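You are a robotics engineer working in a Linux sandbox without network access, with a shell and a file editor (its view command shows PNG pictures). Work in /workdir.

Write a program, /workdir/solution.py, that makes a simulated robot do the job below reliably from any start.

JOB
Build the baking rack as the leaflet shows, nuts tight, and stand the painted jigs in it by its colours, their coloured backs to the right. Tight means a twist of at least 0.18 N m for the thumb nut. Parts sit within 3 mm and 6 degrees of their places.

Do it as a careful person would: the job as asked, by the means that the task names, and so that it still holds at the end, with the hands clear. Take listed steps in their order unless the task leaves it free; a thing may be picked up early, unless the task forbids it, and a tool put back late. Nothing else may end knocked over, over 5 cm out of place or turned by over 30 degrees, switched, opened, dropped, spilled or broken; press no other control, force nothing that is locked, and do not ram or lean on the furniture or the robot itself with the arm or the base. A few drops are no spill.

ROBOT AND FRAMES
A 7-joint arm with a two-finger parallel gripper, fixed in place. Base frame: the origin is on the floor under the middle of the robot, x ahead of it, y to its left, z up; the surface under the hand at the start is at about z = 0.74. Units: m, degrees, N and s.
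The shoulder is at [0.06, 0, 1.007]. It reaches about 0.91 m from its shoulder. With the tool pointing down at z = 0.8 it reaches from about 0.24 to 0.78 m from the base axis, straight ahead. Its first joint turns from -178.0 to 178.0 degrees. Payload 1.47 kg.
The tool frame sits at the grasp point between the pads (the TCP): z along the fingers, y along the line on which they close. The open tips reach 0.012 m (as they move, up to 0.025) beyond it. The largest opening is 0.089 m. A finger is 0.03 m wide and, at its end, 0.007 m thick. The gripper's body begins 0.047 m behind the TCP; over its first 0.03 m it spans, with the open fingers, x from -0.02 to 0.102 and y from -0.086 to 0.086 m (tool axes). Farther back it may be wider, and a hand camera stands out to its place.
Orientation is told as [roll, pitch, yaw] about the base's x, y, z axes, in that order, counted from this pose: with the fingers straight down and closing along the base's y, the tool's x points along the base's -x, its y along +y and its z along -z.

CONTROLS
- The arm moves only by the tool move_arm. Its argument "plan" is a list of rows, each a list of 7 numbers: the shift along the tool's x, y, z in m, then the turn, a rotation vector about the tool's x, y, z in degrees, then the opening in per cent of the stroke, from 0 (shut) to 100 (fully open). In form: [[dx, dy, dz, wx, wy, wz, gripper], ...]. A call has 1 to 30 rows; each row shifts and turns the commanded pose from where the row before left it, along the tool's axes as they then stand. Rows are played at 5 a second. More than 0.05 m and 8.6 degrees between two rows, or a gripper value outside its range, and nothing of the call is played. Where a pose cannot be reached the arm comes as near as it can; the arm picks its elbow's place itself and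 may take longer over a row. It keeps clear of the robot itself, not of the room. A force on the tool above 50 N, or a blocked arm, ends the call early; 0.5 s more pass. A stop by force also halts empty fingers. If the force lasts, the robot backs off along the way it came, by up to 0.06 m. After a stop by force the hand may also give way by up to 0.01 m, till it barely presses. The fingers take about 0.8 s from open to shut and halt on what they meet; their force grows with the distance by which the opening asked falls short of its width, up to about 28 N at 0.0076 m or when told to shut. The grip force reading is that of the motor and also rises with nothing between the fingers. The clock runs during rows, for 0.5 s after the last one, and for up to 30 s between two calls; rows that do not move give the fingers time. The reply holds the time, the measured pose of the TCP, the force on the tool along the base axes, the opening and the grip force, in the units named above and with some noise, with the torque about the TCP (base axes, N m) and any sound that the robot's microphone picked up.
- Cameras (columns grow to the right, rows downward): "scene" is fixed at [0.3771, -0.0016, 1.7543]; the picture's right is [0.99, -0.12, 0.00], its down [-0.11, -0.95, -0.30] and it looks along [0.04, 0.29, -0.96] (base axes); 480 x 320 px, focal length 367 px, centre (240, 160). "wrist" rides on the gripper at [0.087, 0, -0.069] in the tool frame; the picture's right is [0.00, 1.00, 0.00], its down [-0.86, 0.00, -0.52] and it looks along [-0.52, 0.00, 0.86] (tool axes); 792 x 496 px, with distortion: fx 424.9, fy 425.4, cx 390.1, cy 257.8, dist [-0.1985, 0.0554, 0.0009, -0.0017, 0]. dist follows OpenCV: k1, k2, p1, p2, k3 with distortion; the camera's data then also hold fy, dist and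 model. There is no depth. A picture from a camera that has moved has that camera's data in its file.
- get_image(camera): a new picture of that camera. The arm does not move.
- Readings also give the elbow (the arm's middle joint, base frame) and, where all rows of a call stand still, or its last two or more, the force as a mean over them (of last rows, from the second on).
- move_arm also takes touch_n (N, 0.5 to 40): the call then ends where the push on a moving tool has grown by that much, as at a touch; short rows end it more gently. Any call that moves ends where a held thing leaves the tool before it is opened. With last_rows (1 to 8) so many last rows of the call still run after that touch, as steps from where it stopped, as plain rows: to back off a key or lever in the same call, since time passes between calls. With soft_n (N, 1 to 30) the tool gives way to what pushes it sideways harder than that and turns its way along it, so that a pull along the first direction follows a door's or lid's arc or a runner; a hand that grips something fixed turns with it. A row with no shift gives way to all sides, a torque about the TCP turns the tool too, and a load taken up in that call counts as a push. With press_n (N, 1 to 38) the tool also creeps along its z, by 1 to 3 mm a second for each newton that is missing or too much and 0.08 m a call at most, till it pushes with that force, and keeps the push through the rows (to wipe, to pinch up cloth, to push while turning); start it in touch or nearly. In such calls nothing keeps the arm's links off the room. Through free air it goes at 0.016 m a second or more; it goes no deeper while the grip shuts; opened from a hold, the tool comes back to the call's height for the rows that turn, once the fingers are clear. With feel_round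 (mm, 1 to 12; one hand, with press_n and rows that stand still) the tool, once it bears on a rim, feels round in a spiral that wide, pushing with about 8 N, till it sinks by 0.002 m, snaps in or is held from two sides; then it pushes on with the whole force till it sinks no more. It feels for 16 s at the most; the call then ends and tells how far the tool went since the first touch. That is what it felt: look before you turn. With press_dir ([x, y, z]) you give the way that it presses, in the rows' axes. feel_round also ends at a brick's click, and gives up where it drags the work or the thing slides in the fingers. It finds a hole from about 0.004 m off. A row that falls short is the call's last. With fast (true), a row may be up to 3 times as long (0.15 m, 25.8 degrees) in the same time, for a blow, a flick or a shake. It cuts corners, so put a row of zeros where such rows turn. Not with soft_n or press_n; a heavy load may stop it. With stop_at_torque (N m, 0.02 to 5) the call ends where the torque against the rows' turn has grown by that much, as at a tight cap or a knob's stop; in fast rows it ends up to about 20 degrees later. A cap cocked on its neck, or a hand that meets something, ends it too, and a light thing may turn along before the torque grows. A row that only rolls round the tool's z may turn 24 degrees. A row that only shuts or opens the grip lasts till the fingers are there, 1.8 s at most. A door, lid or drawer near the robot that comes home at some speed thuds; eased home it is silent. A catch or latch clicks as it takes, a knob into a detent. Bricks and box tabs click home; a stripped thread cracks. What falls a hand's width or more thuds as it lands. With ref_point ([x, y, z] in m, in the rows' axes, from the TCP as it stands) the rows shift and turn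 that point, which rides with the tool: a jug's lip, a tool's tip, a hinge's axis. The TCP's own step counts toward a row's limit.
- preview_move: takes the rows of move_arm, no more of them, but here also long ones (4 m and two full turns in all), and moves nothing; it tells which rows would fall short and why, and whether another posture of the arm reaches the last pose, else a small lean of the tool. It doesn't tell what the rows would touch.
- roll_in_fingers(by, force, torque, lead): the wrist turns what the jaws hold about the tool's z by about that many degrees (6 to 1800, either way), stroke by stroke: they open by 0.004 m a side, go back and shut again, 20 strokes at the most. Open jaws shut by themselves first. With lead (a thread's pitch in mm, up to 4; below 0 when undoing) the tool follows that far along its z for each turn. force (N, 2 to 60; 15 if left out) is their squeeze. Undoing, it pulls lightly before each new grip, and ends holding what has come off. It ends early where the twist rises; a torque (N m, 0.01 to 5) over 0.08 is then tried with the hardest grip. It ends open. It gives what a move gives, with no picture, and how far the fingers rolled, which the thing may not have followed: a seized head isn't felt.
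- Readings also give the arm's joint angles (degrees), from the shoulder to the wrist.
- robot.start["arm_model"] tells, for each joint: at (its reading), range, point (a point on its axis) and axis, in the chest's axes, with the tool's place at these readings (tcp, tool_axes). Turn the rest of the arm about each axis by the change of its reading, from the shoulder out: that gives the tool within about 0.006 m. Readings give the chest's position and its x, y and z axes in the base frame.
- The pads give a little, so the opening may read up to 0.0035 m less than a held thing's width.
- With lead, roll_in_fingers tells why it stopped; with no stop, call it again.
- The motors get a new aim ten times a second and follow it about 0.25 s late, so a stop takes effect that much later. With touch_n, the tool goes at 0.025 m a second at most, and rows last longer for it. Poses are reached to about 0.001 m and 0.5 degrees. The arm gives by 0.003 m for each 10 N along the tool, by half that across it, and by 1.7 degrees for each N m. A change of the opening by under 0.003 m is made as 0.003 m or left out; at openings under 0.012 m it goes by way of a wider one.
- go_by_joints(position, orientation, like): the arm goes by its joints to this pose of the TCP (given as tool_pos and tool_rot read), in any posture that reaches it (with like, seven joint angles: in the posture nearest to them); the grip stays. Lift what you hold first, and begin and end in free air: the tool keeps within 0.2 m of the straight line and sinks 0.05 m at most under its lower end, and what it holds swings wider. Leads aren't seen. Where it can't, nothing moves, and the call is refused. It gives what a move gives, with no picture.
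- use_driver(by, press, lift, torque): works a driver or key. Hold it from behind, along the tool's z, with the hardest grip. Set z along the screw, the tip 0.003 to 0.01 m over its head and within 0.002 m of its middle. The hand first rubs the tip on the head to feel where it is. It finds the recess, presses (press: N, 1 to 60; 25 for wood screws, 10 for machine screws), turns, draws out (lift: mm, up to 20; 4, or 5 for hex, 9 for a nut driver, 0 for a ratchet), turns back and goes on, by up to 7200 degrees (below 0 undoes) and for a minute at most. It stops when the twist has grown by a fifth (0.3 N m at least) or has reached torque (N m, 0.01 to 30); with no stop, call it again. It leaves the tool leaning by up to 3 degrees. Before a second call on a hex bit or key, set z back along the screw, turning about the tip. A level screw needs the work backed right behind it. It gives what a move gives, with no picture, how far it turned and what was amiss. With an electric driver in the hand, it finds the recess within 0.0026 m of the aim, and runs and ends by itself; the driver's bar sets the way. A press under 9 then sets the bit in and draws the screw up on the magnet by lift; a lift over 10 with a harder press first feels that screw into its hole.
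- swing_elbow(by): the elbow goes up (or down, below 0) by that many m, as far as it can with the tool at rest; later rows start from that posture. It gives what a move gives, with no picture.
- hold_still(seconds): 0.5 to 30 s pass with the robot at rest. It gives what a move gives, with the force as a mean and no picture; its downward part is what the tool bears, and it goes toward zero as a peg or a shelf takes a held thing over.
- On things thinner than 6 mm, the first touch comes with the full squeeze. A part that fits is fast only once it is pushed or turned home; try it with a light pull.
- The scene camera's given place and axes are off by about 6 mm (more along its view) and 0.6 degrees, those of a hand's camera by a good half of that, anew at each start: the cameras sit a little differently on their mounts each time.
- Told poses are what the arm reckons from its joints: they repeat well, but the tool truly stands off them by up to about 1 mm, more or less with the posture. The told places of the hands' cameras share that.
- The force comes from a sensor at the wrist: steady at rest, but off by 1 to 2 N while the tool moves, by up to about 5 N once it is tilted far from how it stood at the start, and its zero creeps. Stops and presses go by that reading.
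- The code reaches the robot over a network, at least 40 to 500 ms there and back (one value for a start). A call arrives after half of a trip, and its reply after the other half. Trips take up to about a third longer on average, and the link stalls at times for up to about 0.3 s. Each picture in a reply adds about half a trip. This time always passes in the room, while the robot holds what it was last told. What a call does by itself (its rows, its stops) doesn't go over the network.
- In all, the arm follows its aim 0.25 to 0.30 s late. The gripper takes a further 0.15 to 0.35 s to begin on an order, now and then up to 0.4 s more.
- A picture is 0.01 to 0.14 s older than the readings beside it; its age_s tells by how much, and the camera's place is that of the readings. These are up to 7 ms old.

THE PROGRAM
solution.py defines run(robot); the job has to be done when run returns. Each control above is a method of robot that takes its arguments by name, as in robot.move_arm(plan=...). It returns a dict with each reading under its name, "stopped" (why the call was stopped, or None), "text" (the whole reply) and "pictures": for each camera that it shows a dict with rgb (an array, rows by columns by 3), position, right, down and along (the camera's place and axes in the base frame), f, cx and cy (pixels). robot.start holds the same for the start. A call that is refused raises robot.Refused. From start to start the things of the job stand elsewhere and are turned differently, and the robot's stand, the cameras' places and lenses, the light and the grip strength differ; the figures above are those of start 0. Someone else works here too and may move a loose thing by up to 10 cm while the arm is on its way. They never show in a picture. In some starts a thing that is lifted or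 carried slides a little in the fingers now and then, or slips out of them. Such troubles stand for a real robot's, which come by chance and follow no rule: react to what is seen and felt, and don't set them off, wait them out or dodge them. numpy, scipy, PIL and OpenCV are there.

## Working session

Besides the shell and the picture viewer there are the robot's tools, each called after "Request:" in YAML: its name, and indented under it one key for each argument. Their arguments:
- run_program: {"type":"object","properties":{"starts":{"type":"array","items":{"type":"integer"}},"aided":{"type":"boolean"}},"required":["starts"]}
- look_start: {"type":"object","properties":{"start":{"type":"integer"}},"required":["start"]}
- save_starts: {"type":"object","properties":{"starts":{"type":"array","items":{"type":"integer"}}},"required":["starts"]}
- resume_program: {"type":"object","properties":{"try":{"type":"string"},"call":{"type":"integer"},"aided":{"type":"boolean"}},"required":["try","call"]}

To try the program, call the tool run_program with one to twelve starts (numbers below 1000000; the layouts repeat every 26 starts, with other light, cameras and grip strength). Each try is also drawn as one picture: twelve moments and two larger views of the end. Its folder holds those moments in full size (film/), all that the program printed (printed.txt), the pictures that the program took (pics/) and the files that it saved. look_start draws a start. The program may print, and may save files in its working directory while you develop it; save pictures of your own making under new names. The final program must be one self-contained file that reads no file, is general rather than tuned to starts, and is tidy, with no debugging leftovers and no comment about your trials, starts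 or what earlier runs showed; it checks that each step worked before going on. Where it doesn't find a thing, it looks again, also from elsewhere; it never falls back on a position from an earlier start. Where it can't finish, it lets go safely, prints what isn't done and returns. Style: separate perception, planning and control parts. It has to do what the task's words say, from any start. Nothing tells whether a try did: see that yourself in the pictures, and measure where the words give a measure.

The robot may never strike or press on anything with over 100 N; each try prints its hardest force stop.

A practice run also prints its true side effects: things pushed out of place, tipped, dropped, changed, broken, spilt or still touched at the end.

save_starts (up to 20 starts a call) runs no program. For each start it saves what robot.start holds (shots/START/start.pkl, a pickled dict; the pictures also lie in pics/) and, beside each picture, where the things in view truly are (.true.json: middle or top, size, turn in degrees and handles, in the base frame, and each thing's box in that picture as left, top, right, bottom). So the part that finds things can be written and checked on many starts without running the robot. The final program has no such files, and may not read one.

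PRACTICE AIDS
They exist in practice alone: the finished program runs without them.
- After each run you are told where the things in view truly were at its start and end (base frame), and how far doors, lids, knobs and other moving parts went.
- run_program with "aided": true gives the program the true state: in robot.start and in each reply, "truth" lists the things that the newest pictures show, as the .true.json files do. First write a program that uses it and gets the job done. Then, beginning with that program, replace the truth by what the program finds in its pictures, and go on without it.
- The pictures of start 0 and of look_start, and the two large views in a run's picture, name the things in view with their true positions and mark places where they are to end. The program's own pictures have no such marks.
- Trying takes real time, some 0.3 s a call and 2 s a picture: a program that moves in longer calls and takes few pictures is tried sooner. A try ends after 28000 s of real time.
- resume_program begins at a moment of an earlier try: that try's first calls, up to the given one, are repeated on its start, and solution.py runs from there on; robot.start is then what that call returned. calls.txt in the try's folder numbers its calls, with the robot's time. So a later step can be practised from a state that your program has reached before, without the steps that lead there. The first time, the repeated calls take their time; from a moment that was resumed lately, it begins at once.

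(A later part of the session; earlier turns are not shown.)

```bash
cd /workdir; cat src/00_head.py src/80_job.py src/70_worker.py src/65_looking.py src/60_arm.py
```

```text
"""Builds the baking rack and stands the painted jigs in it.

Perception: a small network labels the pixels of the wrist camera's pictures, and models of the
parts are fitted to the labelled regions.
Planning: grasps, places and routes are enumerated and tried against the arm's reach and the things
that were seen.
Control: guarded moves pick each part up, seat it and check the result.

Lengths are in metres unless they are marked as millimetres; angles are in degrees. A pose is a
4 x 4 matrix.
"""

import base64
import functools
import itertools
from dataclasses import dataclass, field, replace

import cv2
import numpy as np
from scipy.sparse import csr_matrix
from scipy.sparse.csgraph import dijkstra
from scipy.spatial import KDTree
from scipy.spatial.transform import Rotation

# ======================================================================================
# The job
# ======================================================================================

class Job:
    MOVES_PER_PLACE = 8
    TIME_LIMIT = 9000         # in seconds

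    def __init__(self, robot):
        self.worker = Worker(robot)
        self.scene, self.steps = self.worker.scene, leaflet_steps()
        self.strategy, self.searches = None, 0

    def do(self):
        self.worker.first_survey()
        self.strategy = Strategy(self.worker.arm.kinematics, self.scene, self.steps)
        for _ in range(3):
            for step in self.steps:
                if not self.complete(step) and step[0].shape is not JIG:
                    return
            if self.check_rack():
                return

    def complete(self, step):
        """Works on one step of the leaflet. Tells whether it is done."""
        patience = 6 + self.MOVES_PER_PLACE * len(self.take_stock(step))
        while (places := self.take_stock(step)) and patience > 0 and self.worker.arm.reading["t"] < self.TIME_LIMIT:
            try:
                patience -= 1 if self.work_toward(places) else 5
            except Stale as stale:
                patience -= 0.5
                self.safely(self.worker.rise)
                self.safely(self.worker.look_at, stale.spot, 2, 0.22)
            except Trouble as trouble:
                patience -= 1
                print(trouble)
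                self.safely(self.worker.recover)
        return not places

    def safely(self, action, *arguments):
        try:
            action(*arguments)
        except Trouble as trouble:
            print(f"while sorting that out: {trouble}")
            self.worker.recover()

    def work_toward(self, places):
        """Makes the next move and tells whether there was one. If not, it looks at the parts anew."""
        parts = self.strategy.parts_for(places) + self.scene.all(FALLEN_BAR)
        if self.scene.missing() > self.scene.lost or all(len(part.failed_picks) > 2 for part in parts):
            self.search()
        move = self.strategy.next_move(places)
        if move:
            self.worker.carry_out(move)
            return True
        print("no move was found for: " + ", ".join(place.name for place in places))
        for part in parts:
            self.worker.look_at(part.centre, 3, 0.17)
        self.search()
        return False

    def search(self):
        """Looks the whole work area over for missing parts, from other points each time."""
        self.searches += 1
        self.scene.update(self.worker.sweep(0.03 * np.sin(2.4 * self.searches), 1))
        self.scene.lost = self.scene.missing()

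    def take_stock(self, step):
        """Counts the parts that were seen to sit at places of this step as built in; gives the open places."""
        for place in step:
            for part in filter(place.takes, self.scene.things):
                if (not place.part and part.views and misfit(part, place, self.scene.stand) < 1
                        and (part.shape is not NUT or part.tight)):
                    place.part, part.built_in = part, True
                    part.pose = seated(part, place, self.scene.stand)
        return [place for place in step if not place.part]

    def check_rack(self):
        """Looks the finished rack over. Tells whether all jigs still stand in their places."""
        rows = [step for step in self.steps if step[0].shape is JIG]
        for place in itertools.chain(*rows):
            if place.part:
                place.part.built_in, place.part = False, None
        self.worker.look_at(self.scene.stand.centre + 0.07 * Z, 4, 0.2)
        return not any([self.take_stock(row) for row in rows])

    def leave(self):
        """Lets go, takes the hand clear and tells what is not done."""
        if self.worker.held:
            self.safely(self.worker.recover)
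        self.worker.rise()
        undone = [place.name for step in self.steps for place in step if not place.part]
        print("Not done: " + ", ".join(undone) if undone else "The rack is built and all jigs stand in it.")


def run(robot):
    job = Job(robot)
    try:
        job.do()
    except Trouble as trouble:
        print(f"Giving up: {trouble}")
    job.leave()
# ======================================================================================
# Control: handling the parts
# ======================================================================================

def unmoved(part, planned, leniency):
    """Whether the part is near enough to the pose for which a move was planned."""
    turned = (turn_between(part.pose, planned) / 1.5 if part.shape is JIG
              else turn_between(part.pose, planned) * 4 if part.shape in BARS
              else angle_between(part.pose[:3, 2], planned[:3, 2]))
    return distance(part.centre, replace(part, pose=planned).centre) < 3 * MM * leniency and turned < 8 * leniency


class Worker(Scout):
    """Carries out single moves. Each one ends with the hand empty and at the travel height."""

    NUT_TORQUE = 0.28         # N m, well over the 0.18 that counts as tight
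    THREAD_PITCH = 1.0        # in millimetres
    DRAG_FORCE = 4.5
    STUD_PROBES = [(0, 0), (0, 1.8), (0, -1.8), (1.8, 0), (-1.8, 0), (1.8, 1.8), (-1.8, -1.8)]    # in millimetres
    SLOT_PROBES = [(0, across) for across in (0, 2.2, -2.2, 4.4, -4.4, 6.6, -6.6)]

    def lower(self, tool, force=5.0, slowly=0.006, via=(), step=0.002):
        """Goes to the pose, feeling for a touch and slowly at the end. Tells how far it stopped short."""
        arm = self.arm
        if distance(arm.aim[:3, 3], tool[:3, 3]) > slowly + 2 * MM:
            back = unit((arm.aim, *via)[-1][:3, 3] - tool[:3, 3])
            arm.move(*via, shifted(tool, slowly * back), step=0.015, touch_n=max(force, 6))
        else:
            arm.stopped = None
        if slowly and not arm.stopped:
            arm.move(tool, step=step, touch_n=force)
        self.check_hold()
        short = distance(arm.tool[:3, 3], tool[:3, 3])
        return short if arm.stopped or short > 2.5 * MM else 0.0

    def check_hold(self):
        if self.held and self.arm.width < 6 * MM:
            raise Trouble(f"the {self.held.name} slipped out of the fingers")

    def approach(self, move):
        """Brings the fingers to just over the part. Gives the tool's pose as the newest pictures have it."""
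        arm, scene, part, station = self.arm, self.scene, move.part, move.pick
        planned = part.pose
        if arm.opening < FULL_OPENING:
            arm.set_opening(FULL_OPENING)
        self.travel(station, self.reach())
        self.confirm(move, planned)
        arm.set_opening(station.opening)
        over = shifted(station.tool, 0.025 * way_out(station.tool) + 0.012 * Z)
        if self.lower(over, slowly=0):
            part.failed_picks.append(station.tool)
            raise Trouble(f"something is in the way of the {part.name}")
        self.confirm(move, planned)
        anchor = JIG_HEAD if part.shape is JIG else inverse(planned)[:3] @ station.tool @ (0, 0, 0.015, 1)
        shift = apply(part.pose, anchor) - apply(planned, anchor)
        turn = rotvec(part.pose[:3, :3] @ planned[:3, :3].T)[2] * (abs(planned[2, 2]) < 0.9 or part.shape in BARS)
        swivel = pose(p=apply(planned, anchor)) @ pose(rot(Z, np.degrees(turn))) @ pose(p=-apply(planned, anchor))
        return shifted(swivel @ station.tool, shift * (1, 1, 0) + max(shift[2], 0) * Z)

    def confirm(self, move, planned):
        """Takes a picture and raises Stale if the plan no longer fits what it shows."""
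        part, scene = move.part, self.scene
        changed = scene.update([self.picture()])
        hand = hand_between(move.grasp.width if move.grasp else 0, move.pick.opening)
        crowded = changed and not Terrain(scene.others(part), scene.table, scene.robot).clears(
            move.pick.tool[None], hand, -MM)[0]
        if (part not in scene.things or not unmoved(part, planned, 1 + part.doubts / 2)
                or (crowded and part.doubts < 4) or (part.quality < 0.15 and part.doubts < 2 and not part.built_in)):
            part.doubts += 1
            raise Stale(planned[:3, 3])

    def grip(self, move):
        arm, part = self.arm, move.part
        tool = self.approach(move)
        if self.lower(tool, 4, via=[shifted(tool, 0.025 * way_out(tool))]) > 3.5 * MM:
            part.failed_picks.append(tool)
            raise Trouble(f"the fingers met something beside the {part.name}")
        arm.set_opening(0)
        if abs(arm.width - move.grasp.width) > (5 if part.shape is JIG else 3.5) * MM:
            part.failed_picks.append(tool)
            if arm.width < 6 * MM and len(part.failed_picks) > 1:
                self.scene.things.remove(part)
            arm.set_opening(move.pick.opening)
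            raise Trouble(f"the fingers missed the {part.name}")
        part.doubts, part.failed_picks = 0, part.failed_picks[-1:]
        off = (inverse(tool) @ arm.tool)[:3, 3] * (1, 0, 1)
        return move.grasp.carried @ pose(p=off)

    def let_go(self, opening):
        arm = self.arm
        arm.set_opening(opening)
        if self.held:
            self.held.pose, self.held.views = arm.tool @ inverse(self.hold), []
        self.held = None
        arm.move(shifted(arm.aim, 0.03 * way_out(arm.aim)), step=0.008)
        self.rise()

    def carry_out(self, move):
        if isinstance(move, Transfer):
            self.transfer(move)
        elif isinstance(move, Tightening):
            self.grip(move)
            self.tighten(move.part, move.goal.pose)
            self.let_go(self.arm.opening)
            self.look_at(move.part.centre, span=0.17)
        elif isinstance(move, Roll):
            self.roll(move)
        elif move.grasp:
            self.pull(move)
        else:
            self.drag(move)

    # ---- sliding

    def drag(self, move):
        arm, part = self.arm, move.part
        tool = self.approach(move)
        arm.rest(3)
        press = {"press_n": max(1.0, self.DRAG_FORCE + arm.force[2]), "press_dir": (-arm.tool[2, :3]).tolist()}
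        part.handled += 0.25
        if not self.lower(shifted(tool, -6 * MM * Z), 2, 0.014) or arm.tool[2, 3] > tool[2, 3] + 7 * MM:
            part.failed_picks.append(tool)
            raise Trouble(f"the fingers did not come to bear on the {part.name}")
        arm.rest(4, **press)
        before, shift = part.centre, move.end[:3, 3] - move.pick.tool[:3, 3]
        arm.move(shifted(arm.aim, shift), step=0.004, **press)
        part.pose, part.views = shifted(part.pose, (arm.tool[:3, 3] - tool[:3, 3]) * (1, 1, 0)), []
        part.trail.append(before)
        self.rise()
        self.look_at(part.centre)
        if distance(part.centre, before) < 0.4 * np.linalg.norm(shift):
            part.failed_picks.append(tool)
        elif distance(part.centre, before) > 0.015:
            part.failed_picks = part.failed_picks[-1:]

    def pull(self, move):
        arm, stand = self.arm, self.scene.stand
        stand.handled += 1
        self.grip(move)
        start = arm.tool
        arm.move(move.end, step=0.003, touch_n=20)
        self.scene.move_large(stand, level(arm.tool @ inverse(start) @ stand.pose, stand.pose[2, 3]))
        self.let_go(move.pick.opening)
        self.look_at(stand.centre, span=0.3)

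    def roll(self, move):
        arm, bar = self.arm, move.part
        self.grip(move)
        rolling = arm.tool @ inverse(move.rolling[0]) @ move.rolling
        arm.move(*rolling[1:], step=0.003, touch_n=15)
        arm.set_opening(move.pick.opening)
        arm.move(arm.aim @ pose(p=-Roll.RETREAT * Z), step=0.002)
        self.rise()
        self.scene.things.remove(bar)
        self.look_at(bar.centre, 3, 0.27)

    # ---- carrying

    def transfer(self, move):
        arm, part = self.arm, move.part
        self.hold = self.grip(move)
        self.held = part
        part.handled += 1
        arm.move(shifted(arm.aim, 0.03 * Z), step=0.005, touch_n=12)
        self.check_hold()
        if arm.stopped:
            part.failed_picks.append(move.pick.tool)
            self.let_go(move.pick.opening)
            raise Trouble(f"the {part.name} is caught on something")
        part.idle_runs, part.trail = 0, []
        self.rise()
        self.look_at_held()
        if not self.deliver(move.grasp.width, [move.goal], move.choices):
            print(f"the {part.name} would not go into its place")
            self.recover()
            raise Stale(move.goal.pose[:3, 3])
        self.look_at(part.centre, span=0.17)

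    def look_at_held(self):
        self.check_hold()
        view = self.picture()
        self.hold, self.held.quality = find_hold(view, self.held.shape, self.hold)
        self.held.pose = view.tool @ inverse(self.hold)
        self.scene.update([view], self.held)

    def deliver(self, width, *choices):
        """Takes the held part to the best goal that the first workable choice offers and leaves it.
        Tells whether that worked."""
        part, refusals = self.held, 0
        choices += ([replace(goal, offset=shifted(goal.offset, 3 * MM * Z)) for goal in choices[-1] if not goal.base],)
        for _ in range(4):
            planner = Planner(self.arm.kinematics, part, self.scene.others(part), self.scene.table)
            grasp = Grasp(self.hold, width)
            placings = (planner.placing(grasp, goals) for goals in choices)
            goal, station = next(filter(None, placings), (None, None))
            if goal is None or refusals > (0 if part.shape is JIG and goal.base else 1):
                break
            try:
                self.travel(station, planner.reach)
            except NoWay:
                continue
            self.check_hold()
            if not self.lower(shifted(station.tool, (goal.depth + 0.014) * Z), slowly=0):
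                self.look_at_held()
                tool = goal.pose @ self.hold
                if distance(tool[:3, 3], station.tool[:3, 3]) < 5 * MM and turn_between(tool, station.tool) < 10:
                    if self.seat(goal, tool):
                        self.leave_at(goal, station.opening)
                        return True
                    refusals += 1
            self.rise()
            self.look_at_held()
        return False

    def leave_at(self, goal, opening):
        part = self.held
        if goal.final and part.shape is NUT:
            self.tighten(part, goal.pose)
        self.let_go(max(opening, self.arm.opening))
        if goal.base:
            part.pose = goal.pose @ goal.settling

    def seat(self, goal, tool):
        """Lowers the held part to its goal. Tells whether it may be let go."""
        if goal.base is None:
            return self.lower(shifted(tool, -MM * Z), 3) < 8 * MM
        if self.held.shape is JIG:
            return self.into_slot(goal, tool)
        if self.held.shape is NUT:
            return any(self.probe(goal, tool, spot, THREAD_START - 3 * MM, (THREAD_START + goal.depth) / 2, 2.5)
                       for spot in self.STUD_PROBES)
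        return self.onto_studs(goal, tool)

    @staticmethod
    def over(goal, tool, spot, height):
        return shifted(tool, goal.pose[:3, :3] @ (spot[0] * MM, spot[1] * MM, 0) * (1, 1, 0) + height * Z)

    def probe(self, goal, tool, spot, lowest, entered, force):
        """Feels for the way in at a spot beside the aim. Tells whether the part came lower than `entered`."""
        arm, clear = self.arm, self.over(goal, tool, spot, goal.depth + 3 * MM)
        arm.move(shifted(arm.aim, (clear[2, 3] - arm.aim[2, 3]) * Z), clear, step=0.005, touch_n=8)
        self.lower(self.over(goal, tool, spot, lowest), force, goal.depth + 3 * MM, step=0.0012)
        return arm.tool[2, 3] - tool[2, 3] < entered

    def into_slot(self, goal, tool):
        """Feels across a slot for its mouth and, where the hook begins to go in, pushes it home."""
        spots, sidesteps = list(self.SLOT_PROBES), 2
        while spots:
            spot = spots.pop(0)
            if self.probe(goal, tool, spot, goal.depth - 10 * MM, goal.depth - 2.5 * MM, 3.5):
                if self.lower(self.over(goal, tool, spot, 6 * MM), 7, goal.depth) < 3 * MM:
                    self.lower(self.over(goal, tool, spot, 0), 4, goal.depth)
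                    return True
                if spot[0] == 0 and sidesteps:
                    spots, sidesteps = [(3.5, spot[1]), (-3.5, spot[1]), *spots], sidesteps - 1
        return False

    def onto_studs(self, goal, tool):
        """Lowers a spacer or a bar over its studs, and feels round wherever it hangs."""
        arm = self.arm
        down = {"press_n": 5, "press_dir": (-tool[2, :3]).tolist()}
        arm.move(shifted(tool, (goal.depth + 4 * MM) * Z), step=0.005, touch_n=5)
        for height in (goal.depth - 7 * MM, min(goal.depth - 7 * MM, 0.5 * MM)):
            if self.lower(shifted(arm.aim, (tool[2, 3] + height - arm.aim[2, 3]) * Z), 5, 0.012) > 2.5 * MM:
                arm.rest(3, **down)
                if arm.tool[2, 3] - tool[2, 3] > max(height + MM, 3 * MM):
                    arm.rest(3, feel_round=3, **down)
                self.check_hold()
            if arm.tool[2, 3] - tool[2, 3] > goal.depth - 4.5 * MM:
                return False
            if arm.tool[2, 3] - tool[2, 3] < 2 * MM:
                break
        return True

    def tighten(self, nut, seat):
        """Runs the nut down its stud until it takes the torque. The hand is round the nut."""
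        arm = self.arm
        square = pose(axes_from(-Z, arm.tool[:3, 0]), (*seat[:2, 3], arm.tool[2, 3]))
        if distance(square[:3, 3], arm.tool[:3, 3]) > 2.5 * MM or turn_between(square, arm.tool) > 2.5:
            arm.set_opening((NUT_WIDTH + 9) * MM)
            arm.move(square, step=0.002)
            arm.set_opening(0)
        arm.rest(3, press_n=4)
        self.held = None
        for _ in range(4):
            arm.call("roll_in_fingers", by=1080, force=15, torque=self.NUT_TORQUE, lead=self.THREAD_PITCH)
            arm.opening = arm.width
            if arm.stopped or arm.tool[2, 3] < square[2, 3] - THREAD_START - 2.5 * MM:
                break
        nut.tight = "torque asked for" in (arm.stopped or "")
        nut.pose, nut.views, nut.idle_runs = seat, [], nut.idle_runs + (not nut.tight)

    def recover(self):
        """After a mishap: sets down what the hand holds, clears off and looks at what is where."""
        arm, scene = self.arm, self.scene
        spot = np.append(arm.tool[:2, 3], scene.table)
        if self.held and arm.width > 6 * MM:
            part = self.held
            self.rise()
            self.held.pose = arm.tool @ inverse(self.hold)
            planner = Planner(arm.kinematics, part, scene.others(part), scene.table)
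            if not self.deliver(round(arm.width, 3), table_goals(scene, planner)):
                self.lower(shifted(arm.aim, (scene.table - self.hand().lowest(arm.aim)) * Z), 3)
                self.let_go(arm.width + 9 * MM)
            spot = part.centre
        elif self.held:
            scene.things.remove(self.held)
            self.held = None
        self.rise()
        self.look_at(spot, 3, 0.25)
# ======================================================================================
# Control: travelling and looking
# ======================================================================================

class Scout:
    """Takes the hand about above the things, and keeps the scene up to date with its camera."""

    def __init__(self, robot):
        self.robot, self.arm = robot, Arm(robot)
        self.camera = WristCamera(robot.start)
        self.scene = Scene(self.camera, self.arm.kinematics.shoulder)
        self.held, self.hold = None, None         # the part in the fingers, the tool's pose in its frame

    def picture(self):
        return View(self.camera, self.robot.get_image(camera="wrist")["pictures"]["wrist"])

    def reach(self):
        return Reach(self.arm.kinematics, self.scene.others(self.held), self.scene.table)

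    def hand(self):
        width = round(self.arm.width, 3)
        hand = hand_between(width, width)
        return hand.holding(apply(inverse(self.hold), self.held.shape.skin)) if self.held else hand

    def rise(self):
        """Goes straight up to the travel height."""
        lack = self.scene.table + TRAVEL_HEIGHT - self.hand().lowest(self.arm.aim)
        if lack > 2 * MM:
            self.arm.move(shifted(self.arm.aim, lack * Z))

    def swing(self, posture, tool, splits=3):
        """Goes to a posture by the joints: in one go, else in parts, else by rows along the same way."""
        arm = self.arm
        try:
            arm.swing(posture, tool)
        except NoWay:
            middle = (arm.posture + posture) / 2
            if splits:
                self.swing(middle, arm.kinematics.tool_at(middle), splits - 1)
                self.swing(posture, tool, splits - 1)
            else:
                arm.move(arm.kinematics.tool_at(middle), tool, step=0.015)
        if arm.stopped:
            raise Trouble(f"stopped on the way ({arm.stopped})")

    def travel(self, station, reach):
        arm = self.arm
        way = reach.route(arm.posture, station.posture, self.hand(), 0.03 if self.held else 1)
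        if way:
            for posture in way[:-1]:
                self.swing(posture, arm.kinematics.tool_at(posture))
            self.swing(station.posture, station.above)
        if not way or distance(arm.tool[:3, 3], station.above[:3, 3]) > 5 * MM or turn_between(arm.tool, station.above) > 3:
            arm.kinematics.refused.append(station.posture)
            raise NoWay("there is no clear way for the arm")

    def views_of(self, target, count=2, span=0.2, headroom=TRAVEL_HEIGHT, earlier=(), near_side=False):
        """Pictures of the target from sides that differ from each other and from the earlier ones."""
        if self.arm.opening < FULL_OPENING:
            self.arm.set_opening(FULL_OPENING)
        reach, views = self.reach(), list(earlier)
        blocks = Blocks(thing for thing in self.scene.things if distance(thing.centre, target) > 0.03)
        options = []
        for farther in (0, 0.08, 0.16):
            if len(options) < count:
                options += reach.viewpoints(self.camera.mount, target, span + farther, headroom, blocks)
        if near_side:
            outward = unit((target - self.arm.kinematics.shoulder) * (1, 1, 0))
            options = [(back, station) for back, station in options if back @ outward < 0.2]

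        def cost(option):
            back, station = option
            apart = min((angle_between(back, view.eye - target) for view in views), default=90)
            return station.cost + np.abs(station.posture - self.arm.posture).max() / 100 + max(0, 38 - apart) / 6

        while options and len(views) < len(earlier) + count:
            options.sort(key=cost)
            _, station = options.pop(0)
            try:
                self.travel(station, reach)
            except NoWay:
                continue
            views.append(self.picture())
        return views

    def look_at(self, target, count=2, span=0.2, earlier=()):
        self.scene.update(self.views_of(target, count, span, earlier=earlier))

    def spot(self, across, away):
        """A point on the table, from the stand along its edges: to the right and away from the robot."""
        stand = self.scene.stand.pose
        side = np.sign(stand[:3, 1] @ (stand[:3, 3] - self.arm.kinematics.shoulder))
        return apply(stand, (side * across, side * away, 0))

    def high_views(self, targets):
        return [view for target in targets for view in self.views_of(target, 2, 0.4, 0.29, near_side=True)]

    def find_stand(self):
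        """Looks from high up where the scene camera points and, failing that, all round."""
        overview, shoulder = self.robot.start["pictures"]["scene"], self.arm.kinematics.shoulder
        eye, along = np.array(overview["position"]), np.array(overview["along"])
        aim = eye + along * (self.scene.table - eye[2]) / along[2]
        for turn in (0, 30, -30, 65, -65, 100, -100):
            target = shoulder + rot(Z, turn) @ (aim - shoulder)
            views = self.high_views([target])
            calibrate(self.camera, views, [], (30, 20, 12, 6, 3))
            if self.scene.find_stand(views, target, 0.27):
                return views
        raise Trouble("the stand was not found")

    def first_survey(self):
        views = self.find_stand()
        views += self.high_views([self.spot(-0.15, 0.02), self.spot(0.33, 0.02)])
        self.scene.find_furniture(views)
        views += self.sweep(0.0, 1)
        self.scene.find_furniture(views)
        self.scene.update(views)

    def sweep(self, offset, count):
        """Pictures of the whole work area."""
        across = np.linspace(-0.26, 0.29, 6) + offset
        spots = [(x, -0.15 + offset) for x in across] + [(x, 0.05 + offset) for x in across[::-1]]
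        views = []
        for spot in spots:
            last = views[-1:]
            views += self.views_of(self.spot(*spot), count, 0.27, earlier=last)[len(last):]
        return views
# ======================================================================================
# Control: the arm
# ======================================================================================

class Trouble(Exception):
    """Something did not go as it was planned."""


class NoWay(Trouble):
    """The arm cannot go where it was to go."""


class Stale(Exception):
    """A picture shows that the things near a spot are not where the plan took them to be."""

    def __init__(self, spot):
        super().__init__()
        self.spot = spot


class Arm:
    """Moves the tool to poses in the base frame and keeps the newest readings."""

    def __init__(self, robot):
        self.robot = robot
        self.kinematics = Kinematics(robot.start)
        self.opening = FULL_OPENING               # as it was last asked for
        self.note(robot.start)
        self.aim = self.tool                      # the commanded pose, from which rows go on

    def note(self, reading):
        self.reading = reading
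        self.tool = told_tool_pose(reading)
        self.posture = np.array(reading["joint angles"])
        self.width = reading["width"]
        self.force = np.array(reading["contact_force"])
        self.stopped = reading.get("stopped")

    def call(self, control, **arguments):
        try:
            self.note(getattr(self.robot, control)(**arguments))
        except self.robot.Refused as refusal:
            raise NoWay(f"the robot refused a move ({refusal})") from refusal
        self.aim = self.tool

    def play(self, rows, **options):
        grip = float(np.clip(100 * self.opening / FULL_OPENING, 0, 100))
        for first in range(0, len(rows), 30):
            self.call("move_arm", plan=[[*map(float, row), grip] for row in rows[first:first + 30]],
                      **options)
            if self.stopped:
                break

    def move(self, *targets, step=0.025, **options):
        """Goes straight from target to target, `step` at most in a row."""
        rows, here = [], self.aim
        for target in targets:
            count = int(max(distance(here[:3, 3], target[:3, 3]) / step, turn_between(here, target) / 6)) + 1
            start = here
            for k in range(count):
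                there = blend(start, target, (k + 1) / count)
                change = inverse(here) @ there
                rows.append([*change[:3, 3], *np.degrees(rotvec(change[:3, :3]))])
                here = there
        self.play(rows, **options)
        if not self.stopped and not {"press_n", "soft_n"} & set(options):
            self.aim = here

    def rest(self, count=2, **options):
        self.move(*[self.aim] * count, **options)

    def set_opening(self, opening):
        self.opening = opening
        self.rest(1)

    def swing(self, posture, tool):
        angles = Rotation.from_matrix(tool[:3, :3] @ TOOL_DOWN).as_euler("xyz", degrees=True)
        self.call("go_by_joints", position=tool[:3, 3].tolist(), orientation=angles.tolist(),
                  like=posture.tolist())
        if not self.stopped:
            self.aim = tool
```

```bash
cd /workdir; cat src/45_scene.py; sed -n 1,245p src/40_search.py | head -c 12000
```

```text
# ======================================================================================
# Perception: the scene
# ======================================================================================

PART_COUNTS = {BAR: 2, LONG_SPACER: 2, SHORT_SPACER: 2, NUT: 4, JIG: 10}
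BACKGROUND = FLOOR | TABLE | WOOD | PAPER | PLATE | BRIGHT_METAL | FLANK
ON_THE_TABLE = trust((2 * MM, 2 * MM, 0.1 * MM), (0.02, 0.02, 1))
FAR_ON_THE_TABLE = trust((15 * MM, 15 * MM, 0.1 * MM), (0.02, 0.02, 10))


def find_hold(view, shape, hold):
    """The tool's pose in the frame of the part that it holds, and how well the picture bears it out."""
    axes, pivot = view.tool[:3, :3], view.tool @ pose(p=0.015 * Z)
    snug = trust((0.5 * MM, 0.3 * MM, 0.5 * MM), (0.4, 0.3 if shape is JIG else 1, 0.6), axes)
    slack = trust((3 * MM, 0.3 * MM, 4 * MM), (1, 12, 1), axes)
    start = view.tool @ inverse(hold)
    place, evidence = fit([view], shape, start, snug, (6, 4, 3))
    to_beat = max(evidence.quality + (0.2 if shape is JIG else 0.08), GOOD_FIT + 0.1)
    for turn, drop in ((0, 0), (0, 5), (15, 0), (-15, 0))[:0 if shape in BARS else None]:
        slid = shifted(pivot @ pose(rot(Y, turn)) @ inverse(pivot) @ start, -drop * MM * Z)
        other = fit([view], shape, slid, slack, (20, 14, 9, 6, 4, 3))
        if other[1].quality > to_beat:
            (place, evidence), to_beat = other, other[1].quality + 0.03
    return inverse(place) @ view.tool if evidence.quality > GOOD_FIT else hold, evidence.quality


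class Scene:
    """Where all things are, as far as the pictures have shown."""

    def __init__(self, camera, robot):
        self.camera, self.robot = camera, robot
        self.table = NOMINAL_TABLE_HEIGHT
        self.things, self.stand, self.table_map = [], None, None
        self.lost = 0                             # how many parts the last search did not find

    def all(self, *shapes):
        return [thing for thing in self.things if thing.shape in shapes]

    def others(self, *things):
        return [thing for thing in self.things if thing not in things]

    def missing(self):
        return (sum(max(0, count - len(self.all(shape))) for shape, count in PART_COUNTS.items())
                - len(self.all(FALLEN_BAR)))

    def on_table(self, points):
        return self.table_map.at(points) > 0.018

    def in_work_area(self, points):
        inside = (self.table_map.at(points) > -0.02) & (np.linalg.norm(points - self.stand.centre, axis=-1) < 0.48)
        for board in self.all(OTHER_BOARD):
            inside &= (np.abs(apply(inverse(board.pose), points))[..., :2] > (0.064, 0.125)).any(axis=-1)
        for leaflet in self.all(LEAFLET):
            x, y, z = np.moveaxis(apply(inverse(leaflet.pose), points), -1, 0)
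            inside &= (np.abs(x) > 0.21) | (y < 0.577 * z - 0.003)
        return inside

    # ---- the first survey

    def find_stand(self, views, centre, radius):
        stands = [stand for stand in find_large(views, STAND, self.table, centre, radius) if stand.quality > 0.05]
        if stands:
            self.things, self.stand = stands[:1], stands[0]
        return bool(stands)

    def find_furniture(self, views):
        """Finds the large things round the stand, and with them the camera's true place."""
        def find(shape, tries, radius=0.42):
            return find_large(views, shape, self.table, self.stand.centre, radius, tries)

        exact = [self.stand] + find(HOLDER, 1) + [bar for bar in find(BAR, 3) if bar.quality > 0.1][:2]
        calibrate(self.camera, views, exact, (8, 6, 4, 3, 3))
        self.table = float(np.mean([thing.pose[2, 3] for thing in exact]))
        boards = find(PEG_BOARD, 2, 0.32)[:1]
        if boards:                                # the other job's board lies beyond it
            side = np.sign((boards[0].centre - self.stand.centre) @ self.stand.pose[:3, 0])
            beyond = boards[0].centre + 0.215 * side * self.stand.pose[:3, 0]
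            boards += find_large(views, OTHER_BOARD, self.table, beyond, 0.11)[:1]
        leaflets = [leaflet for leaflet in find(LEAFLET, 2, 0.8) if
                    leaflet.pose[:3, 1] @ unit(self.stand.centre - self.robot) > 0.5]
        self.things = exact + boards + leaflets
        self.map_table(views)

    def map_table(self, views):
        """Maps how far each spot lies inside the table's edge."""
        plan = PlanMap(views, TABLE | WOOD, self.table, self.stand.centre, 0.55, FLOOR | PLATE | FINGER)
        wood = cv2.morphologyEx(np.uint8(plan.values > 0.3), cv2.MORPH_OPEN, np.ones((3, 3), np.uint8))
        _, parts, stats, _ = cv2.connectedComponentsWithStats(wood)
        largest = parts == 1 + stats[1:, cv2.CC_STAT_AREA].argmax()
        top = cv2.fillConvexPoly(np.zeros_like(wood), cv2.convexHull(cv2.findNonZero(np.uint8(largest))), 1)
        inward, outward = (cv2.distanceTransform(mask, cv2.DIST_L2, 5) for mask in (top, 1 - top))
        plan.values = (inward - outward) * plan.CELL
        self.table_map = plan

    # ---- keeping up with changes

    def update(self, views, held=None):
        """Brings the things into line with new views. Tells whether one of them had moved or gone."""
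        changed = False
        for thing in self.others(held):
            if thing.shape in (STAND, HOLDER, *BARS) and not thing.built_in:
                changed |= self.follow_large(thing, views)
        for part in self.others(held):
            if part.shape in SMALL_PARTS and not part.built_in:
                changed |= self.follow_part(part, views)
        if len(views) > 1:
            self.look_for_more(views)
        return changed

    def look_for_more(self, views):
        while len(self.all(*BARS)) < PART_COUNTS[BAR] and (bar := self.find_bar(views)):
            self.things.append(bar)
        shapes = [shape for shape in SMALL_PARTS if sum(part.sure for part in self.all(shape)) < PART_COUNTS[shape]]
        for part in discover(views, self.things, shapes, self.table, self.in_work_area, self.identify):
            self.settle(part)
            ghosts = [old for old in self.all(part.shape) if old.quality < 0.15 and not old.built_in
                      and distance(old.centre, part.centre) < 0.025]
            self.things = self.others(*ghosts) + [part]

    def find_bar(self, views, instead_of=None):
        """One more bar that the views show, upright or fallen, on the table or propped up; else None."""
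        blocks, options = Blocks(self.others(instead_of)), []
        taken = [other.skin for other in self.all(HOLDER, *BARS) if other is not instead_of]
        for lift, shape in itertools.product((0, 0.012, 0.035), BARS):
            for bar in find_large(views, shape, self.table + lift, self.stand.centre, 0.42, 4):
                prior = trust(15 * MM, (2, 8, 10), bar.pose[:3, :3]) if lift else ON_THE_TABLE
                bar.pose, evidence = fit(views, shape, bar.pose, prior, (16, 10, 6, 4, 3, 3), blocks)
                bar.quality, merit = evidence.quality, evidence.quality - 0.1 * (lift > 0)
                if (merit > GOOD_FIT and evidence.seen > 100 and bar.skin[:, 2].min() > self.table - 3 * MM
                        and all(np.linalg.norm((skin - bar.centre)[:, :2], axis=1).min() > 7 * MM for skin in taken)):
                    options.append((merit, bar))
        return max(options, key=lambda option: option[0], default=(0, None))[1]

    def identify(self, shapes, point, views, blocks, instead_of=None):
        """The part of one of the shapes that best explains what the views show at the point."""
        options = []
        for shape in shapes:
            likely = resting_fits(views, shape, point, blocks, self.ground_under(point))
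            likely += [fit(views, shape, seat, trust(2 * MM, 5), blocks=blocks) for seat in self.seats()
                       if shape is JIG and distance(apply(seat, JIG_HEAD), point) < 0.018]
            for bonus, fits in ((0.05, likely), (0, free_fits(views, shape, point, blocks))):
                for place, evidence in fits:
                    part = Thing(shape, place, "", views, evidence.quality)
                    options.append((evidence.support + evidence.seen * (bonus - self.oddness(part, instead_of)), part))
        part = max(options, key=lambda option: option[0])[1]
        part.colour = jig_colour(views, part.pose) if part.shape is JIG else ""
        return part

    def oddness(self, part, instead_of):
        """What it takes off the quality of a fit that it is sunk into the ground or hangs in the air."""
        skin, gap = part.skin, self.clearance(part) / MM
        if gap < 0:
            return 0 if part.shape is JIG and part.pose[2, 2] > 0.9 else np.clip(0.1 * (-gap - 1.5), 0, 0.4)
        if gap > 2:
            others = np.vstack([thing.skin for thing in self.others(part, instead_of)])
            others = others[(np.linalg.norm(others - part.centre, axis=1) < 0.07) & (others[:, 2] < skin[:, 2].max())]
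            if KDTree(skin).query(others, distance_upper_bound=3 * MM)[0].min(initial=np.inf) == np.inf:
                return min(0.3, 0.08 * (gap - 2))
        return 0

    def move_large(self, thing, place):
        """Moves a large thing, and with the stand all that is built onto it."""
        motion = place @ inverse(thing.pose)
        for rider in self.things:
            if rider is thing or (rider.built_in and thing is self.stand):
                rider.pose = rigid(motion @ rider.pose)

    def follow_large(self, thing, views):
        bars = [bar for bar in self.all(BAR) if bar.built_in and thing is self.stand]
        riders = [(BAR, inverse(thing.pose) @ bar.pose) for bar in bars]
        blocks = Blocks(self.others(thing))
        lifted = thing.shape in BARS and (thing.pose[2, 3] > self.table + 2 * MM or not thing.views)

        def refit(start, prior=FAR_ON_THE_TABLE, reaches=(24, 16, 10, 6, 4, 3)):
            prior = trust(5 * MM, (2, 4, 3), start[:3, :3]) if lifted else prior
            return fit(views, thing.shape, start, prior, reaches, blocks, riders)

        place, evidence = refit(thing.pose, ON_THE_TABLE, (8, 5, 3, 3))
        if evidence.seen < 60:
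            return False
        if evidence.quality < GOOD_FIT:
            to_beat = max(GOOD_FIT, evidence.quality + 0.25)
            found = find_large(views, thing.shape, self.table, thing.centre, 0.13) if len(views) > 1 else []
            for start in [thing, *found]:
                if all(distance(start.centre, other.centre) > 0.015 for other in self.others(thing)):
                    far, far_evidence = refit(start.pose)
                    if far_evidence.seen > 60 and far_evidence.quality > to_beat:
                        place, evidence, to_beat = far, far_evidence, far_evidence.quality
        if thing.shape in BARS and evidence.quality < 0.85:       # its long edges fit even if it has slid
            slid, slid_evidence = max((refit(place @ pose(p=slide * X)) for slide in np.arange(-0.096, 0.1, 0.008)),
                                      key=lambda result: result[1].support)
            if (slid_evidence.support > evidence.support + 0.1 * evidence.seen
                    and slid_evidence.quality > max(GOOD_FIT, evidence.quality + 0.08)):
                place, evidence = slid, slid_evidence
        thing.quality = evidence.quality
        if evidence.quality < GOOD_FIT:
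            return thing.shape in BARS and self.trace_bar(thing, views) or evidence.quality < -0.1
        if place[2, 3] < self.table + 2 * MM and place[2, 2] > 0.998:
            place = level(place, place[2, 3])
        rim = thing.skin[::50]
        moved = np.linalg.norm(apply(place @ inverse(thing.pose), rim) - rim, axis=1).max()
        self.move_large(thing, place)
        thing.views = views[:1]
        return moved > 3 * MM

    def trace_bar(self, bar, views):
        """Looks for a bar that does not fit its place any more. Tells whether it has moved or gone."""
        blocks = Blocks(self.others(bar))
        close = [view for view in views if distance(view.eye, bar.centre) < 0.36
                 and view.unhidden(bar.centre[None] + 0.03 * Z, blocks)[1][0]]
        if len(close) < 2:
            return False
        found = self.find_bar(views, bar)
        if found and distance(found.centre, bar.centre) < 0.13:
            bar.shape, bar.pose, bar.views, bar.quality = found.shape, found.pose, found.views, found.quality
            return True
        if bar.quality < 0:
            self.things.remove(bar)
        return bar.quality < 0

    def follow_part(self, part, views):
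        blocks = Blocks(self.others(part))
        before = part.centre
        showing = [view for view in nearest_views(views, before, blocks, 4) if distance(view.eye, before) < 0.45]
        if not give_depth(showing, before):
            showing = [view for view in showing if distance(view.eye, before) < 0.3]
        if not showing:
            return False
        together = nearest_views(showing + part.views, part.centre, None, 4)

        def refit(some, reaches):
            place, _ = fit(some, part.shape, part.pose, LOOSELY if give_depth(some, before) else SAME_HEIGHT,
                           reaches, blocks)
            evidence = fit(showing, part.shape, place, reaches=(3,), blocks=blocks)[1]
            return replace(part, pose=place, views=some, quality=evidence.quality), evidence.seen

        def merit(option):
            return option.quality - self.oddness(option, part)

        kept, seen = refit(together, (7, 5, 3, 3))
        fresh = kept
        if kept.quality < 0.65 and len(together) > len(showing):
            fresh, seen = refit(showing, (14, 9, 6, 4, 3))
        if merit(fresh) < 0.55 and give_depth(showing, before):
            shapes = next(shapes for _, shapes in KINDS if part.shape in shapes)
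            fresh = max(fresh, self.identify(shapes, before, showing, blocks, part),
                        key=lambda option: merit(option) - 0.1 * (option is not fresh))
        apart = all(distance(fresh.centre, other.centre) > 0.008
                    for other in self.others(part) if other.shape in SMALL_PARTS)
        if kept.quality > GOOD_FIT and merit(kept) > merit(fresh) - 0.15:
            part.pose, part.views, part.quality = kept.pose, together, kept.quality
        elif fresh.quality > GOOD_FIT + 0.1 and seen > 25 and apart:
            part.shape, part.pose, part.views, part.quality = fresh.shape, fresh.pose, showing, fresh.quality
        elif len(views) > 1 and share_showing(BACKGROUND, showing, part, blocks) > 0.35:
            self.things.remove(part)
            return True
        else:
            part.views, part.quality = part.views or showing, kept.quality
        if part.shape is JIG and len(part.views) > 1 and part.quality > GOOD_FIT:
            part.colour = jig_colour(part.views, part.pose)
        self.settle(part)
        return distance(before, part.centre) > 3 * MM

    def slots(self):
        """The mouths of all slots, each way round, with the thing that they are in."""
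        mouths = [(holder, (x, y, HOLDER_HEIGHT)) for holder in self.all(HOLDER) for x, y in HOLDER_SLOTS]
        mouths += [(bar, (x, 0, BAR_HEIGHT)) for bar in self.all(BAR) for x in BAR_SLOTS]
        return [(base, pose(rot(Z, turn), np.array(at) * MM)) for base, at in mouths for turn in (0, 180)]

    def seats(self):
        return [base.pose @ mouth @ JIG_IN_SLOT for base, mouth in self.slots()]

    def ground_under(self, point):
        ground = self.table
        for thing in self.things:
            if thing.shape not in (*SMALL_PARTS, LEAFLET):
                for place, half in thing.shape.boxes:
                    local = apply(inverse(thing.pose @ place), point)
                    if (np.abs(local[:2]) < half[:2]).all() and local[2] > half[2]:
                        ground = max(ground, point[2] - local[2] + half[2])
        return ground

    def clearance(self, part):
        """The least height of a part over the ground. A jig's hook may hang over an edge."""
        skin = part.skin
        x, y, lowest = skin[skin[:, 2].argmin()]
        return min(apply(part.pose, part.shape.corners)[:, 2].min() - self.ground_under(part.centre),
                   lowest - self.ground_under(np.array([x, y, part.centre[2]])))

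    def settle(self, part):
        """A part that nearly rests on a level top, or stands in a slot, is taken to do so exactly."""
        ground, axis = self.ground_under(part.centre), part.pose[:3, 2]
        if part.shape is not JIG:
            lying = part.shape is not NUT and abs(axis[2]) < 0.35
            resting = Z * np.sign(axis[2]) if abs(axis[2]) > 0.95 else unit(axis * (1, 1, 0)) if lying else axis
            rest = pose(turn_onto(axis, resting) @ part.pose[:3, :3], part.pose[:3, 3])
            gap = apply(rest, part.shape.skin)[:, 2].min() - ground
            if abs(gap) < 4 * MM:
                blocks = Blocks(self.others(part))
                rest, resting_fit = fit(part.views, part.shape, shifted(rest, -gap * Z), RESTING, (6, 4, 3), blocks)
                free_fit = fit(part.views, part.shape, part.pose, reaches=(3,), blocks=blocks)[1]
                if resting_fit.quality > free_fit.quality - 0.15 or angle_between(axis, resting) < 5:
                    part.pose = rest
        elif axis[2] > 0.9:
            for seat in self.seats():
                if distance(apply(seat, JIG_HEAD), part.centre) < 8 * MM and turn_between(seat, part.pose) < 40:
                    turn = turn_onto(seat[:3, 2], axis) @ seat[:3, :3]
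                    part.pose = pose(turn, part.centre - turn @ JIG_HEAD)
        elif 0 < (sunk := -self.clearance(part)) < 3 * MM:
            part.pose = shifted(part.pose, sunk * Z)
# ======================================================================================
# Perception: finding things
# ======================================================================================

NOMINAL_TABLE_HEIGHT = 0.74
RESTING = trust((6 * MM, 6 * MM, 0.01 * MM), (0.01, 0.01, 10))


class PlanMap:
    """How far the views agree that a level plane shows some labels: from -1 (no) to 1 (yes)."""

    CELL = 4 * MM

    def __init__(self, views, labels, height, centre, radius, against=-1):
        steps = np.arange(-radius, radius, self.CELL)
        self.origin = np.array([centre[0] - radius, centre[1] - radius, height])
        points = self.origin + np.dstack([*np.meshgrid(steps + radius, steps + radius),
                                          np.zeros((len(steps),) * 2)])
        total = weights = 0
        for view in views:
            pixels, seen = view.unhidden(points)
            shown = view.label_at(pixels)
            seen &= shown & (labels | against) != 0
            total = total + seen * np.where(shown & labels, 1, -1)
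            weights = weights + seen
        self.values = (total / (weights + 0.1)).astype(np.float32)

    def at(self, points):
        cells = np.clip(np.round((points - self.origin) / self.CELL).astype(int), 0, len(self.values) - 1)
        return self.values[cells[..., 1], cells[..., 0]]

    def take_rectangle(self, length, width):
        """The pose and score of the best rectangle of that size, which then leaves the map."""
        size, best = len(self.values), (-np.inf,)
        inner = tuple(int(side / self.CELL / 2) * 2 + 1 for side in (length, width))
        outer = (inner[0] + 4, inner[1] + 4)
        for yaw in np.arange(0, 180, 3.0):
            turn = cv2.getRotationMatrix2D((size / 2, size / 2), yaw, 1)
            turned = cv2.warpAffine(self.values, turn, (size, size))
            inside, both = (cv2.boxFilter(turned, -1, box, normalize=False) for box in (inner, outer))
            scores = inside / np.prod(inner) - 0.3 * (both - inside) / (np.prod(outer) - np.prod(inner))
            _, score, _, at = cv2.minMaxLoc(scores)
            if score > best[0]:
                best = score, yaw, cv2.invertAffineTransform(turn) @ (*at, 1)
        score, yaw, at = best
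        corners = cv2.boxPoints((tuple(at), inner, yaw))
        cv2.fillConvexPoly(self.values, np.round(corners).astype(np.int32), -0.5)
        return flat_pose(*(self.origin + self.CELL * np.append(at, 0)), yaw), score


# The labels, height, length and width of the top by which a large thing is found.
TOPS = {STAND: (PLATE | STUD, 0.008, 0.25, 0.125), BAR: (BAR_TOP | HOLE, 0.028, 0.236, 0.018),
        HOLDER: (HOLDER_TOP | HOLE, 0.03, 0.22, 0.086), PEG_BOARD: (WOOD, 0.012, 0.229, 0.106),
        OTHER_BOARD: (WOOD, 0.012, 0.251, 0.128), LEAFLET: (PAPER, 0.005, 0.42, 0.04),
        FALLEN_BAR: (BRIGHT_METAL | PLATE, 0.018, 0.19, 0.028)}


def find_large(views, shape, table, centre, radius, tries=2):
    """The places of this shape on the table within `radius` of `centre`, the likeliest first."""
    labels, height, length, width = TOPS[shape]
    against = TABLE | FLOOR | PAPER if labels == WOOD else -1     # the boards are crowded with things
    plan = PlanMap(views, labels, table + height, centre, radius + length / 2, against)
    found = []
    for _ in range(tries):
        top, score = plan.take_rectangle(length, width)
        if score < 0.2:
            break
        foot = shifted(top, -height * Z)
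        turns = (0, 180) if shape in (STAND, LEAFLET, FALLEN_BAR) else (0,) if shape is BAR else (90,)
        lead = -0.02 * Y if shape is LEAFLET else np.zeros(3)
        fits = [fit(views, shape, foot @ pose(rot(Z, turn)) @ pose(p=lead), LEVEL, (16, 10, 6, 4, 3))
                for turn in turns]
        place, evidence = max(fits, key=lambda result: result[1].support)
        if distance(place[:2, 3], centre[:2]) < radius:
            found.append((score + evidence.quality, Thing(shape, place, views=views[:1], quality=evidence.quality)))
    return [thing for _, thing in sorted(found, key=lambda pair: -pair[0])]


def match_faces(views, shape, turns, places, blocks):
    """For many poses at once: how much of the surface falls on pixels with its labels."""
    points = np.einsum("nij,kj->nki", turns, shape.marks) + places[:, None]
    normals = np.einsum("nij,kj->nki", turns, shape.mark_normals)
    scores = np.zeros(len(turns))
    for view in views:
        if view.unhidden(places[:1], blocks)[1][0]:
            pixels, seen = view.project(points)
            labels = view.label_at(pixels)
            worth = np.select([labels & shape.mark_labels != 0, labels & (shape.body | FINGER) != 0],
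                              [1, 0.1], -1)
            facing = np.maximum(normals @ unit(view.eye - places[0]), 0)
            scores += (worth * facing * seen).sum(axis=1)
    return scores


def free_fits(views, shape, point, blocks):
    """The best fits, turned any way, of a small part of which only a point within it is known."""
    rng = np.random.default_rng(0)
    anchor = JIG_HEAD if shape is JIG else np.zeros(3)
    turns = Rotation.random(700 if shape is JIG else 250, rng).as_matrix()
    anchors = np.tile(point, (len(turns), 1))
    if shape is LONG_SPACER:
        anchors[1:] += turns[1:, :, 2] * rng.uniform(-0.02, 0.02, (len(turns) - 1, 1))
    for spread in (1, 0.7, 0.45, 0.3, 0):
        scores = match_faces(views[:4], shape, turns, anchors - turns @ anchor, blocks)
        best = []
        for k in np.argsort(-scores)[:200]:
            axes = slice(None) if shape is JIG else slice(2, 3)
            if all(np.abs(turns[k] - turns[j])[:, axes].max() > 0.25 for j in best):
                best.append(k)
            if len(best) == 8:
                break
        if spread:
            jitter = rng.normal(size=(len(best), 40, 6)) * spread
            jitter[:, 0] = 0
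            anchors = (anchors[best, None] + 3.5 * MM * jitter[..., :3]).reshape(-1, 3)
            turns = (Rotation.from_rotvec(0.25 * jitter[..., 3:].reshape(-1, 3)).as_matrix()
                     @ np.repeat(turns[best], 40, axis=0))
    return [fit(views, shape, pose(turns[k], anchors[k] - turns[k] @ anchor), blocks=blocks) for k in best[:3]]


def resting_fits(views, shape, point, blocks, ground):
    """The best fits of a small part that rests near the point on a level top at this height."""
    anchor = JIG_HEAD if shape is JIG else np.zeros(3)
    steps = np.linspace(-1, 1, 5) * (0.02 if shape is LONG_SPACER else 0.007)
    spots = point + np.array([(x, y, 0) for x in steps for y in steps])
    starts = []
    for turn in resting_turns(shape) + JIG_ON_ITS_BACK * (shape is JIG):
        turns = np.array([rot(Z, yaw) @ turn for yaw in range(0, 360, 360 if abs(turn[2, 2]) > 0.99 else 15)])
        turns, places = np.repeat(turns, len(spots), axis=0), (spots - (turns @ anchor)[:, None]).reshape(-1, 3)
        places[:, 2] = ground - (shape.corners @ turn[2]).min()
        scores = match_faces(views[:4], shape, turns, places, blocks)
        starts.append(pose(turns[scores.argmax()], places[scores.argmax()]))
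    prior = trust((6 * MM, 6 * MM, 0.1 * MM), (1, 1, 10)) if shape is JIG else RESTING
    return [fit(views, shape, start, prior, (14, 9, 6, 4, 3, 3), blocks) for start in starts]


def nearest_views(views, point, blocks, count=6):
    """Views that show the point from near by, and from different sides."""
    left, chosen = [view for view in views if view.unhidden(point[None], blocks)[1][0]], []

    def cost(view):
        apart = min((angle_between(view.eye - point, other.eye - point) for other in chosen), default=25)
        return distance(view.eye, point) + 0.008 * max(0, 25 - apart)

    while left and len(chosen) < count:
        left.sort(key=cost)
        chosen.append(left.pop(0))
    return chosen


def give_depth(views, point):
    """Whether the views see the point from sides that differ enough to tell how far away it is."""
    return any(angle_between(first.eye - point, second.eye - point) > 15
               for first, second in itertools.combinations(views, 2))


def jig_colour(views, place):
    points = apply(place, JIG.marks[JIG.mark_labels == PAINT])
    labels = np.concatenate([view.label_at(view.project(points)[0]) for view in views])
    return max(COLOURS, key=lambda name: np.count_nonzero(labels == COLOURS[name]))


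def share_showing(labels, views, part, blocks):
    """The share of the part's visible surface at whose place the views show one of the labels."""
    points, normals = apply(part.pose, part.shape.marks), part.shape.mark_normals @ part.pose[:3, :3].T
    showing = total = 0
    for view in views:
        pixels, seen = view.unhidden(points, blocks)
        seen &= normals @ unit(view.eye - part.centre) > 0.3
        showing += np.count_nonzero(view.label_at(pixels[seen]) & labels)
        total += np.count_nonzero(seen)
    return showing / (total + 5)


def cover(mask, view, thing):
    """Marks the pixels that a small part accounts for."""
    pixels, seen = view.project(apply(thing.pose, thing.shape.points[::2]))
    if seen.any():
        hull = cv2.convexHull(np.round(pixels).astype(np.int32))
        cv2.fillConvexPoly(mask, hull, 1)
        cv2.polylines(mask, [hull], True, 1, 5)


KINDS = ((BRASS | BRASS_END, (LONG_SPACER, SHORT_SPACER)), (KNURL | NUT_TOP, (NUT,)),
         (PAINT | BELLY | EYE, (JIG,)))


def unexplained(view, labels, things):
    """Per pixel: 1 where it shows the labels, -1 where not, 0 where a known small part is."""
    known = np.zeros(view.labels.shape[1:], np.uint8)
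    for thing in things:
        if thing.shape in SMALL_PARTS:
            cover(known, view, thing)
    region = cv2.morphologyEx(view.region(labels), cv2.MORPH_CLOSE, np.ones((9, 9), np.uint8))
    return np.where(known, 0, 2 * region.astype(np.int8) - 1).astype(np.int8)


def blob_rays(view, votes, table):
    """Points at all likely heights on the rays through the unexplained blobs of one view."""
    solid = cv2.morphologyEx((votes > 0).astype(np.uint8), cv2.MORPH_OPEN, np.ones((5, 5), np.uint8))
    _, _, stats, centroids = cv2.connectedComponentsWithStats(solid)
    heights = table + np.arange(0.005, 0.115, 0.003)
    rays = [view.pose[:3, :3] @ view.camera.ray(centroid)
            for centroid, area in zip(centroids[1:], stats[1:, cv2.CC_STAT_AREA]) if area > 60]
    return [view.eye + ray * ((heights - view.eye[2]) / ray[2])[:, None] for ray in rays if ray[2] < 0]


def discover(views, things, wanted, table, allowed, identify):
    """The parts of the wanted shapes that are not yet among `things`.

    `allowed` tests their places, and `identify` gives the part that best fits at a point."""
    blocks = Blocks(thing for thing in things if thing.shape not in SMALL_PARTS)
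    found = []
    for labels, shapes in KINDS:
        refuted = []
        for _ in range(30 if set(shapes) & set(wanted) else 0):
            votes = [unexplained(view, labels, things + found) for view in views]
            rays = [ray for view, vote in zip(views, votes) for ray in blob_rays(view, vote, table)]
            if not rays:
                break
            points = np.vstack(rays)
            ayes = noes = 0
            for view, vote in zip(views, votes):
                pixels, seen = view.unhidden(points, blocks)
                soft = cv2.blur(vote.astype(np.float32), (13, 13))
                value = seen * cv2.remap(soft, pixels[None].astype(np.float32), None, 0)[0]
                ayes, noes = ayes + np.maximum(value, 0), noes + np.maximum(-value, 0)
            scores = np.where(allowed(points) & (ayes > 1.2), (ayes - 2 * noes) / (ayes + noes + 1), 0)
            for point in refuted:
                scores[np.linalg.norm(points - point, axis=1) < 0.015] = 0
            if scores.max() < 0.15:
                break
            point = points[scores.argmax()]
            near = nearest_views(views, point, blocks)
       
```

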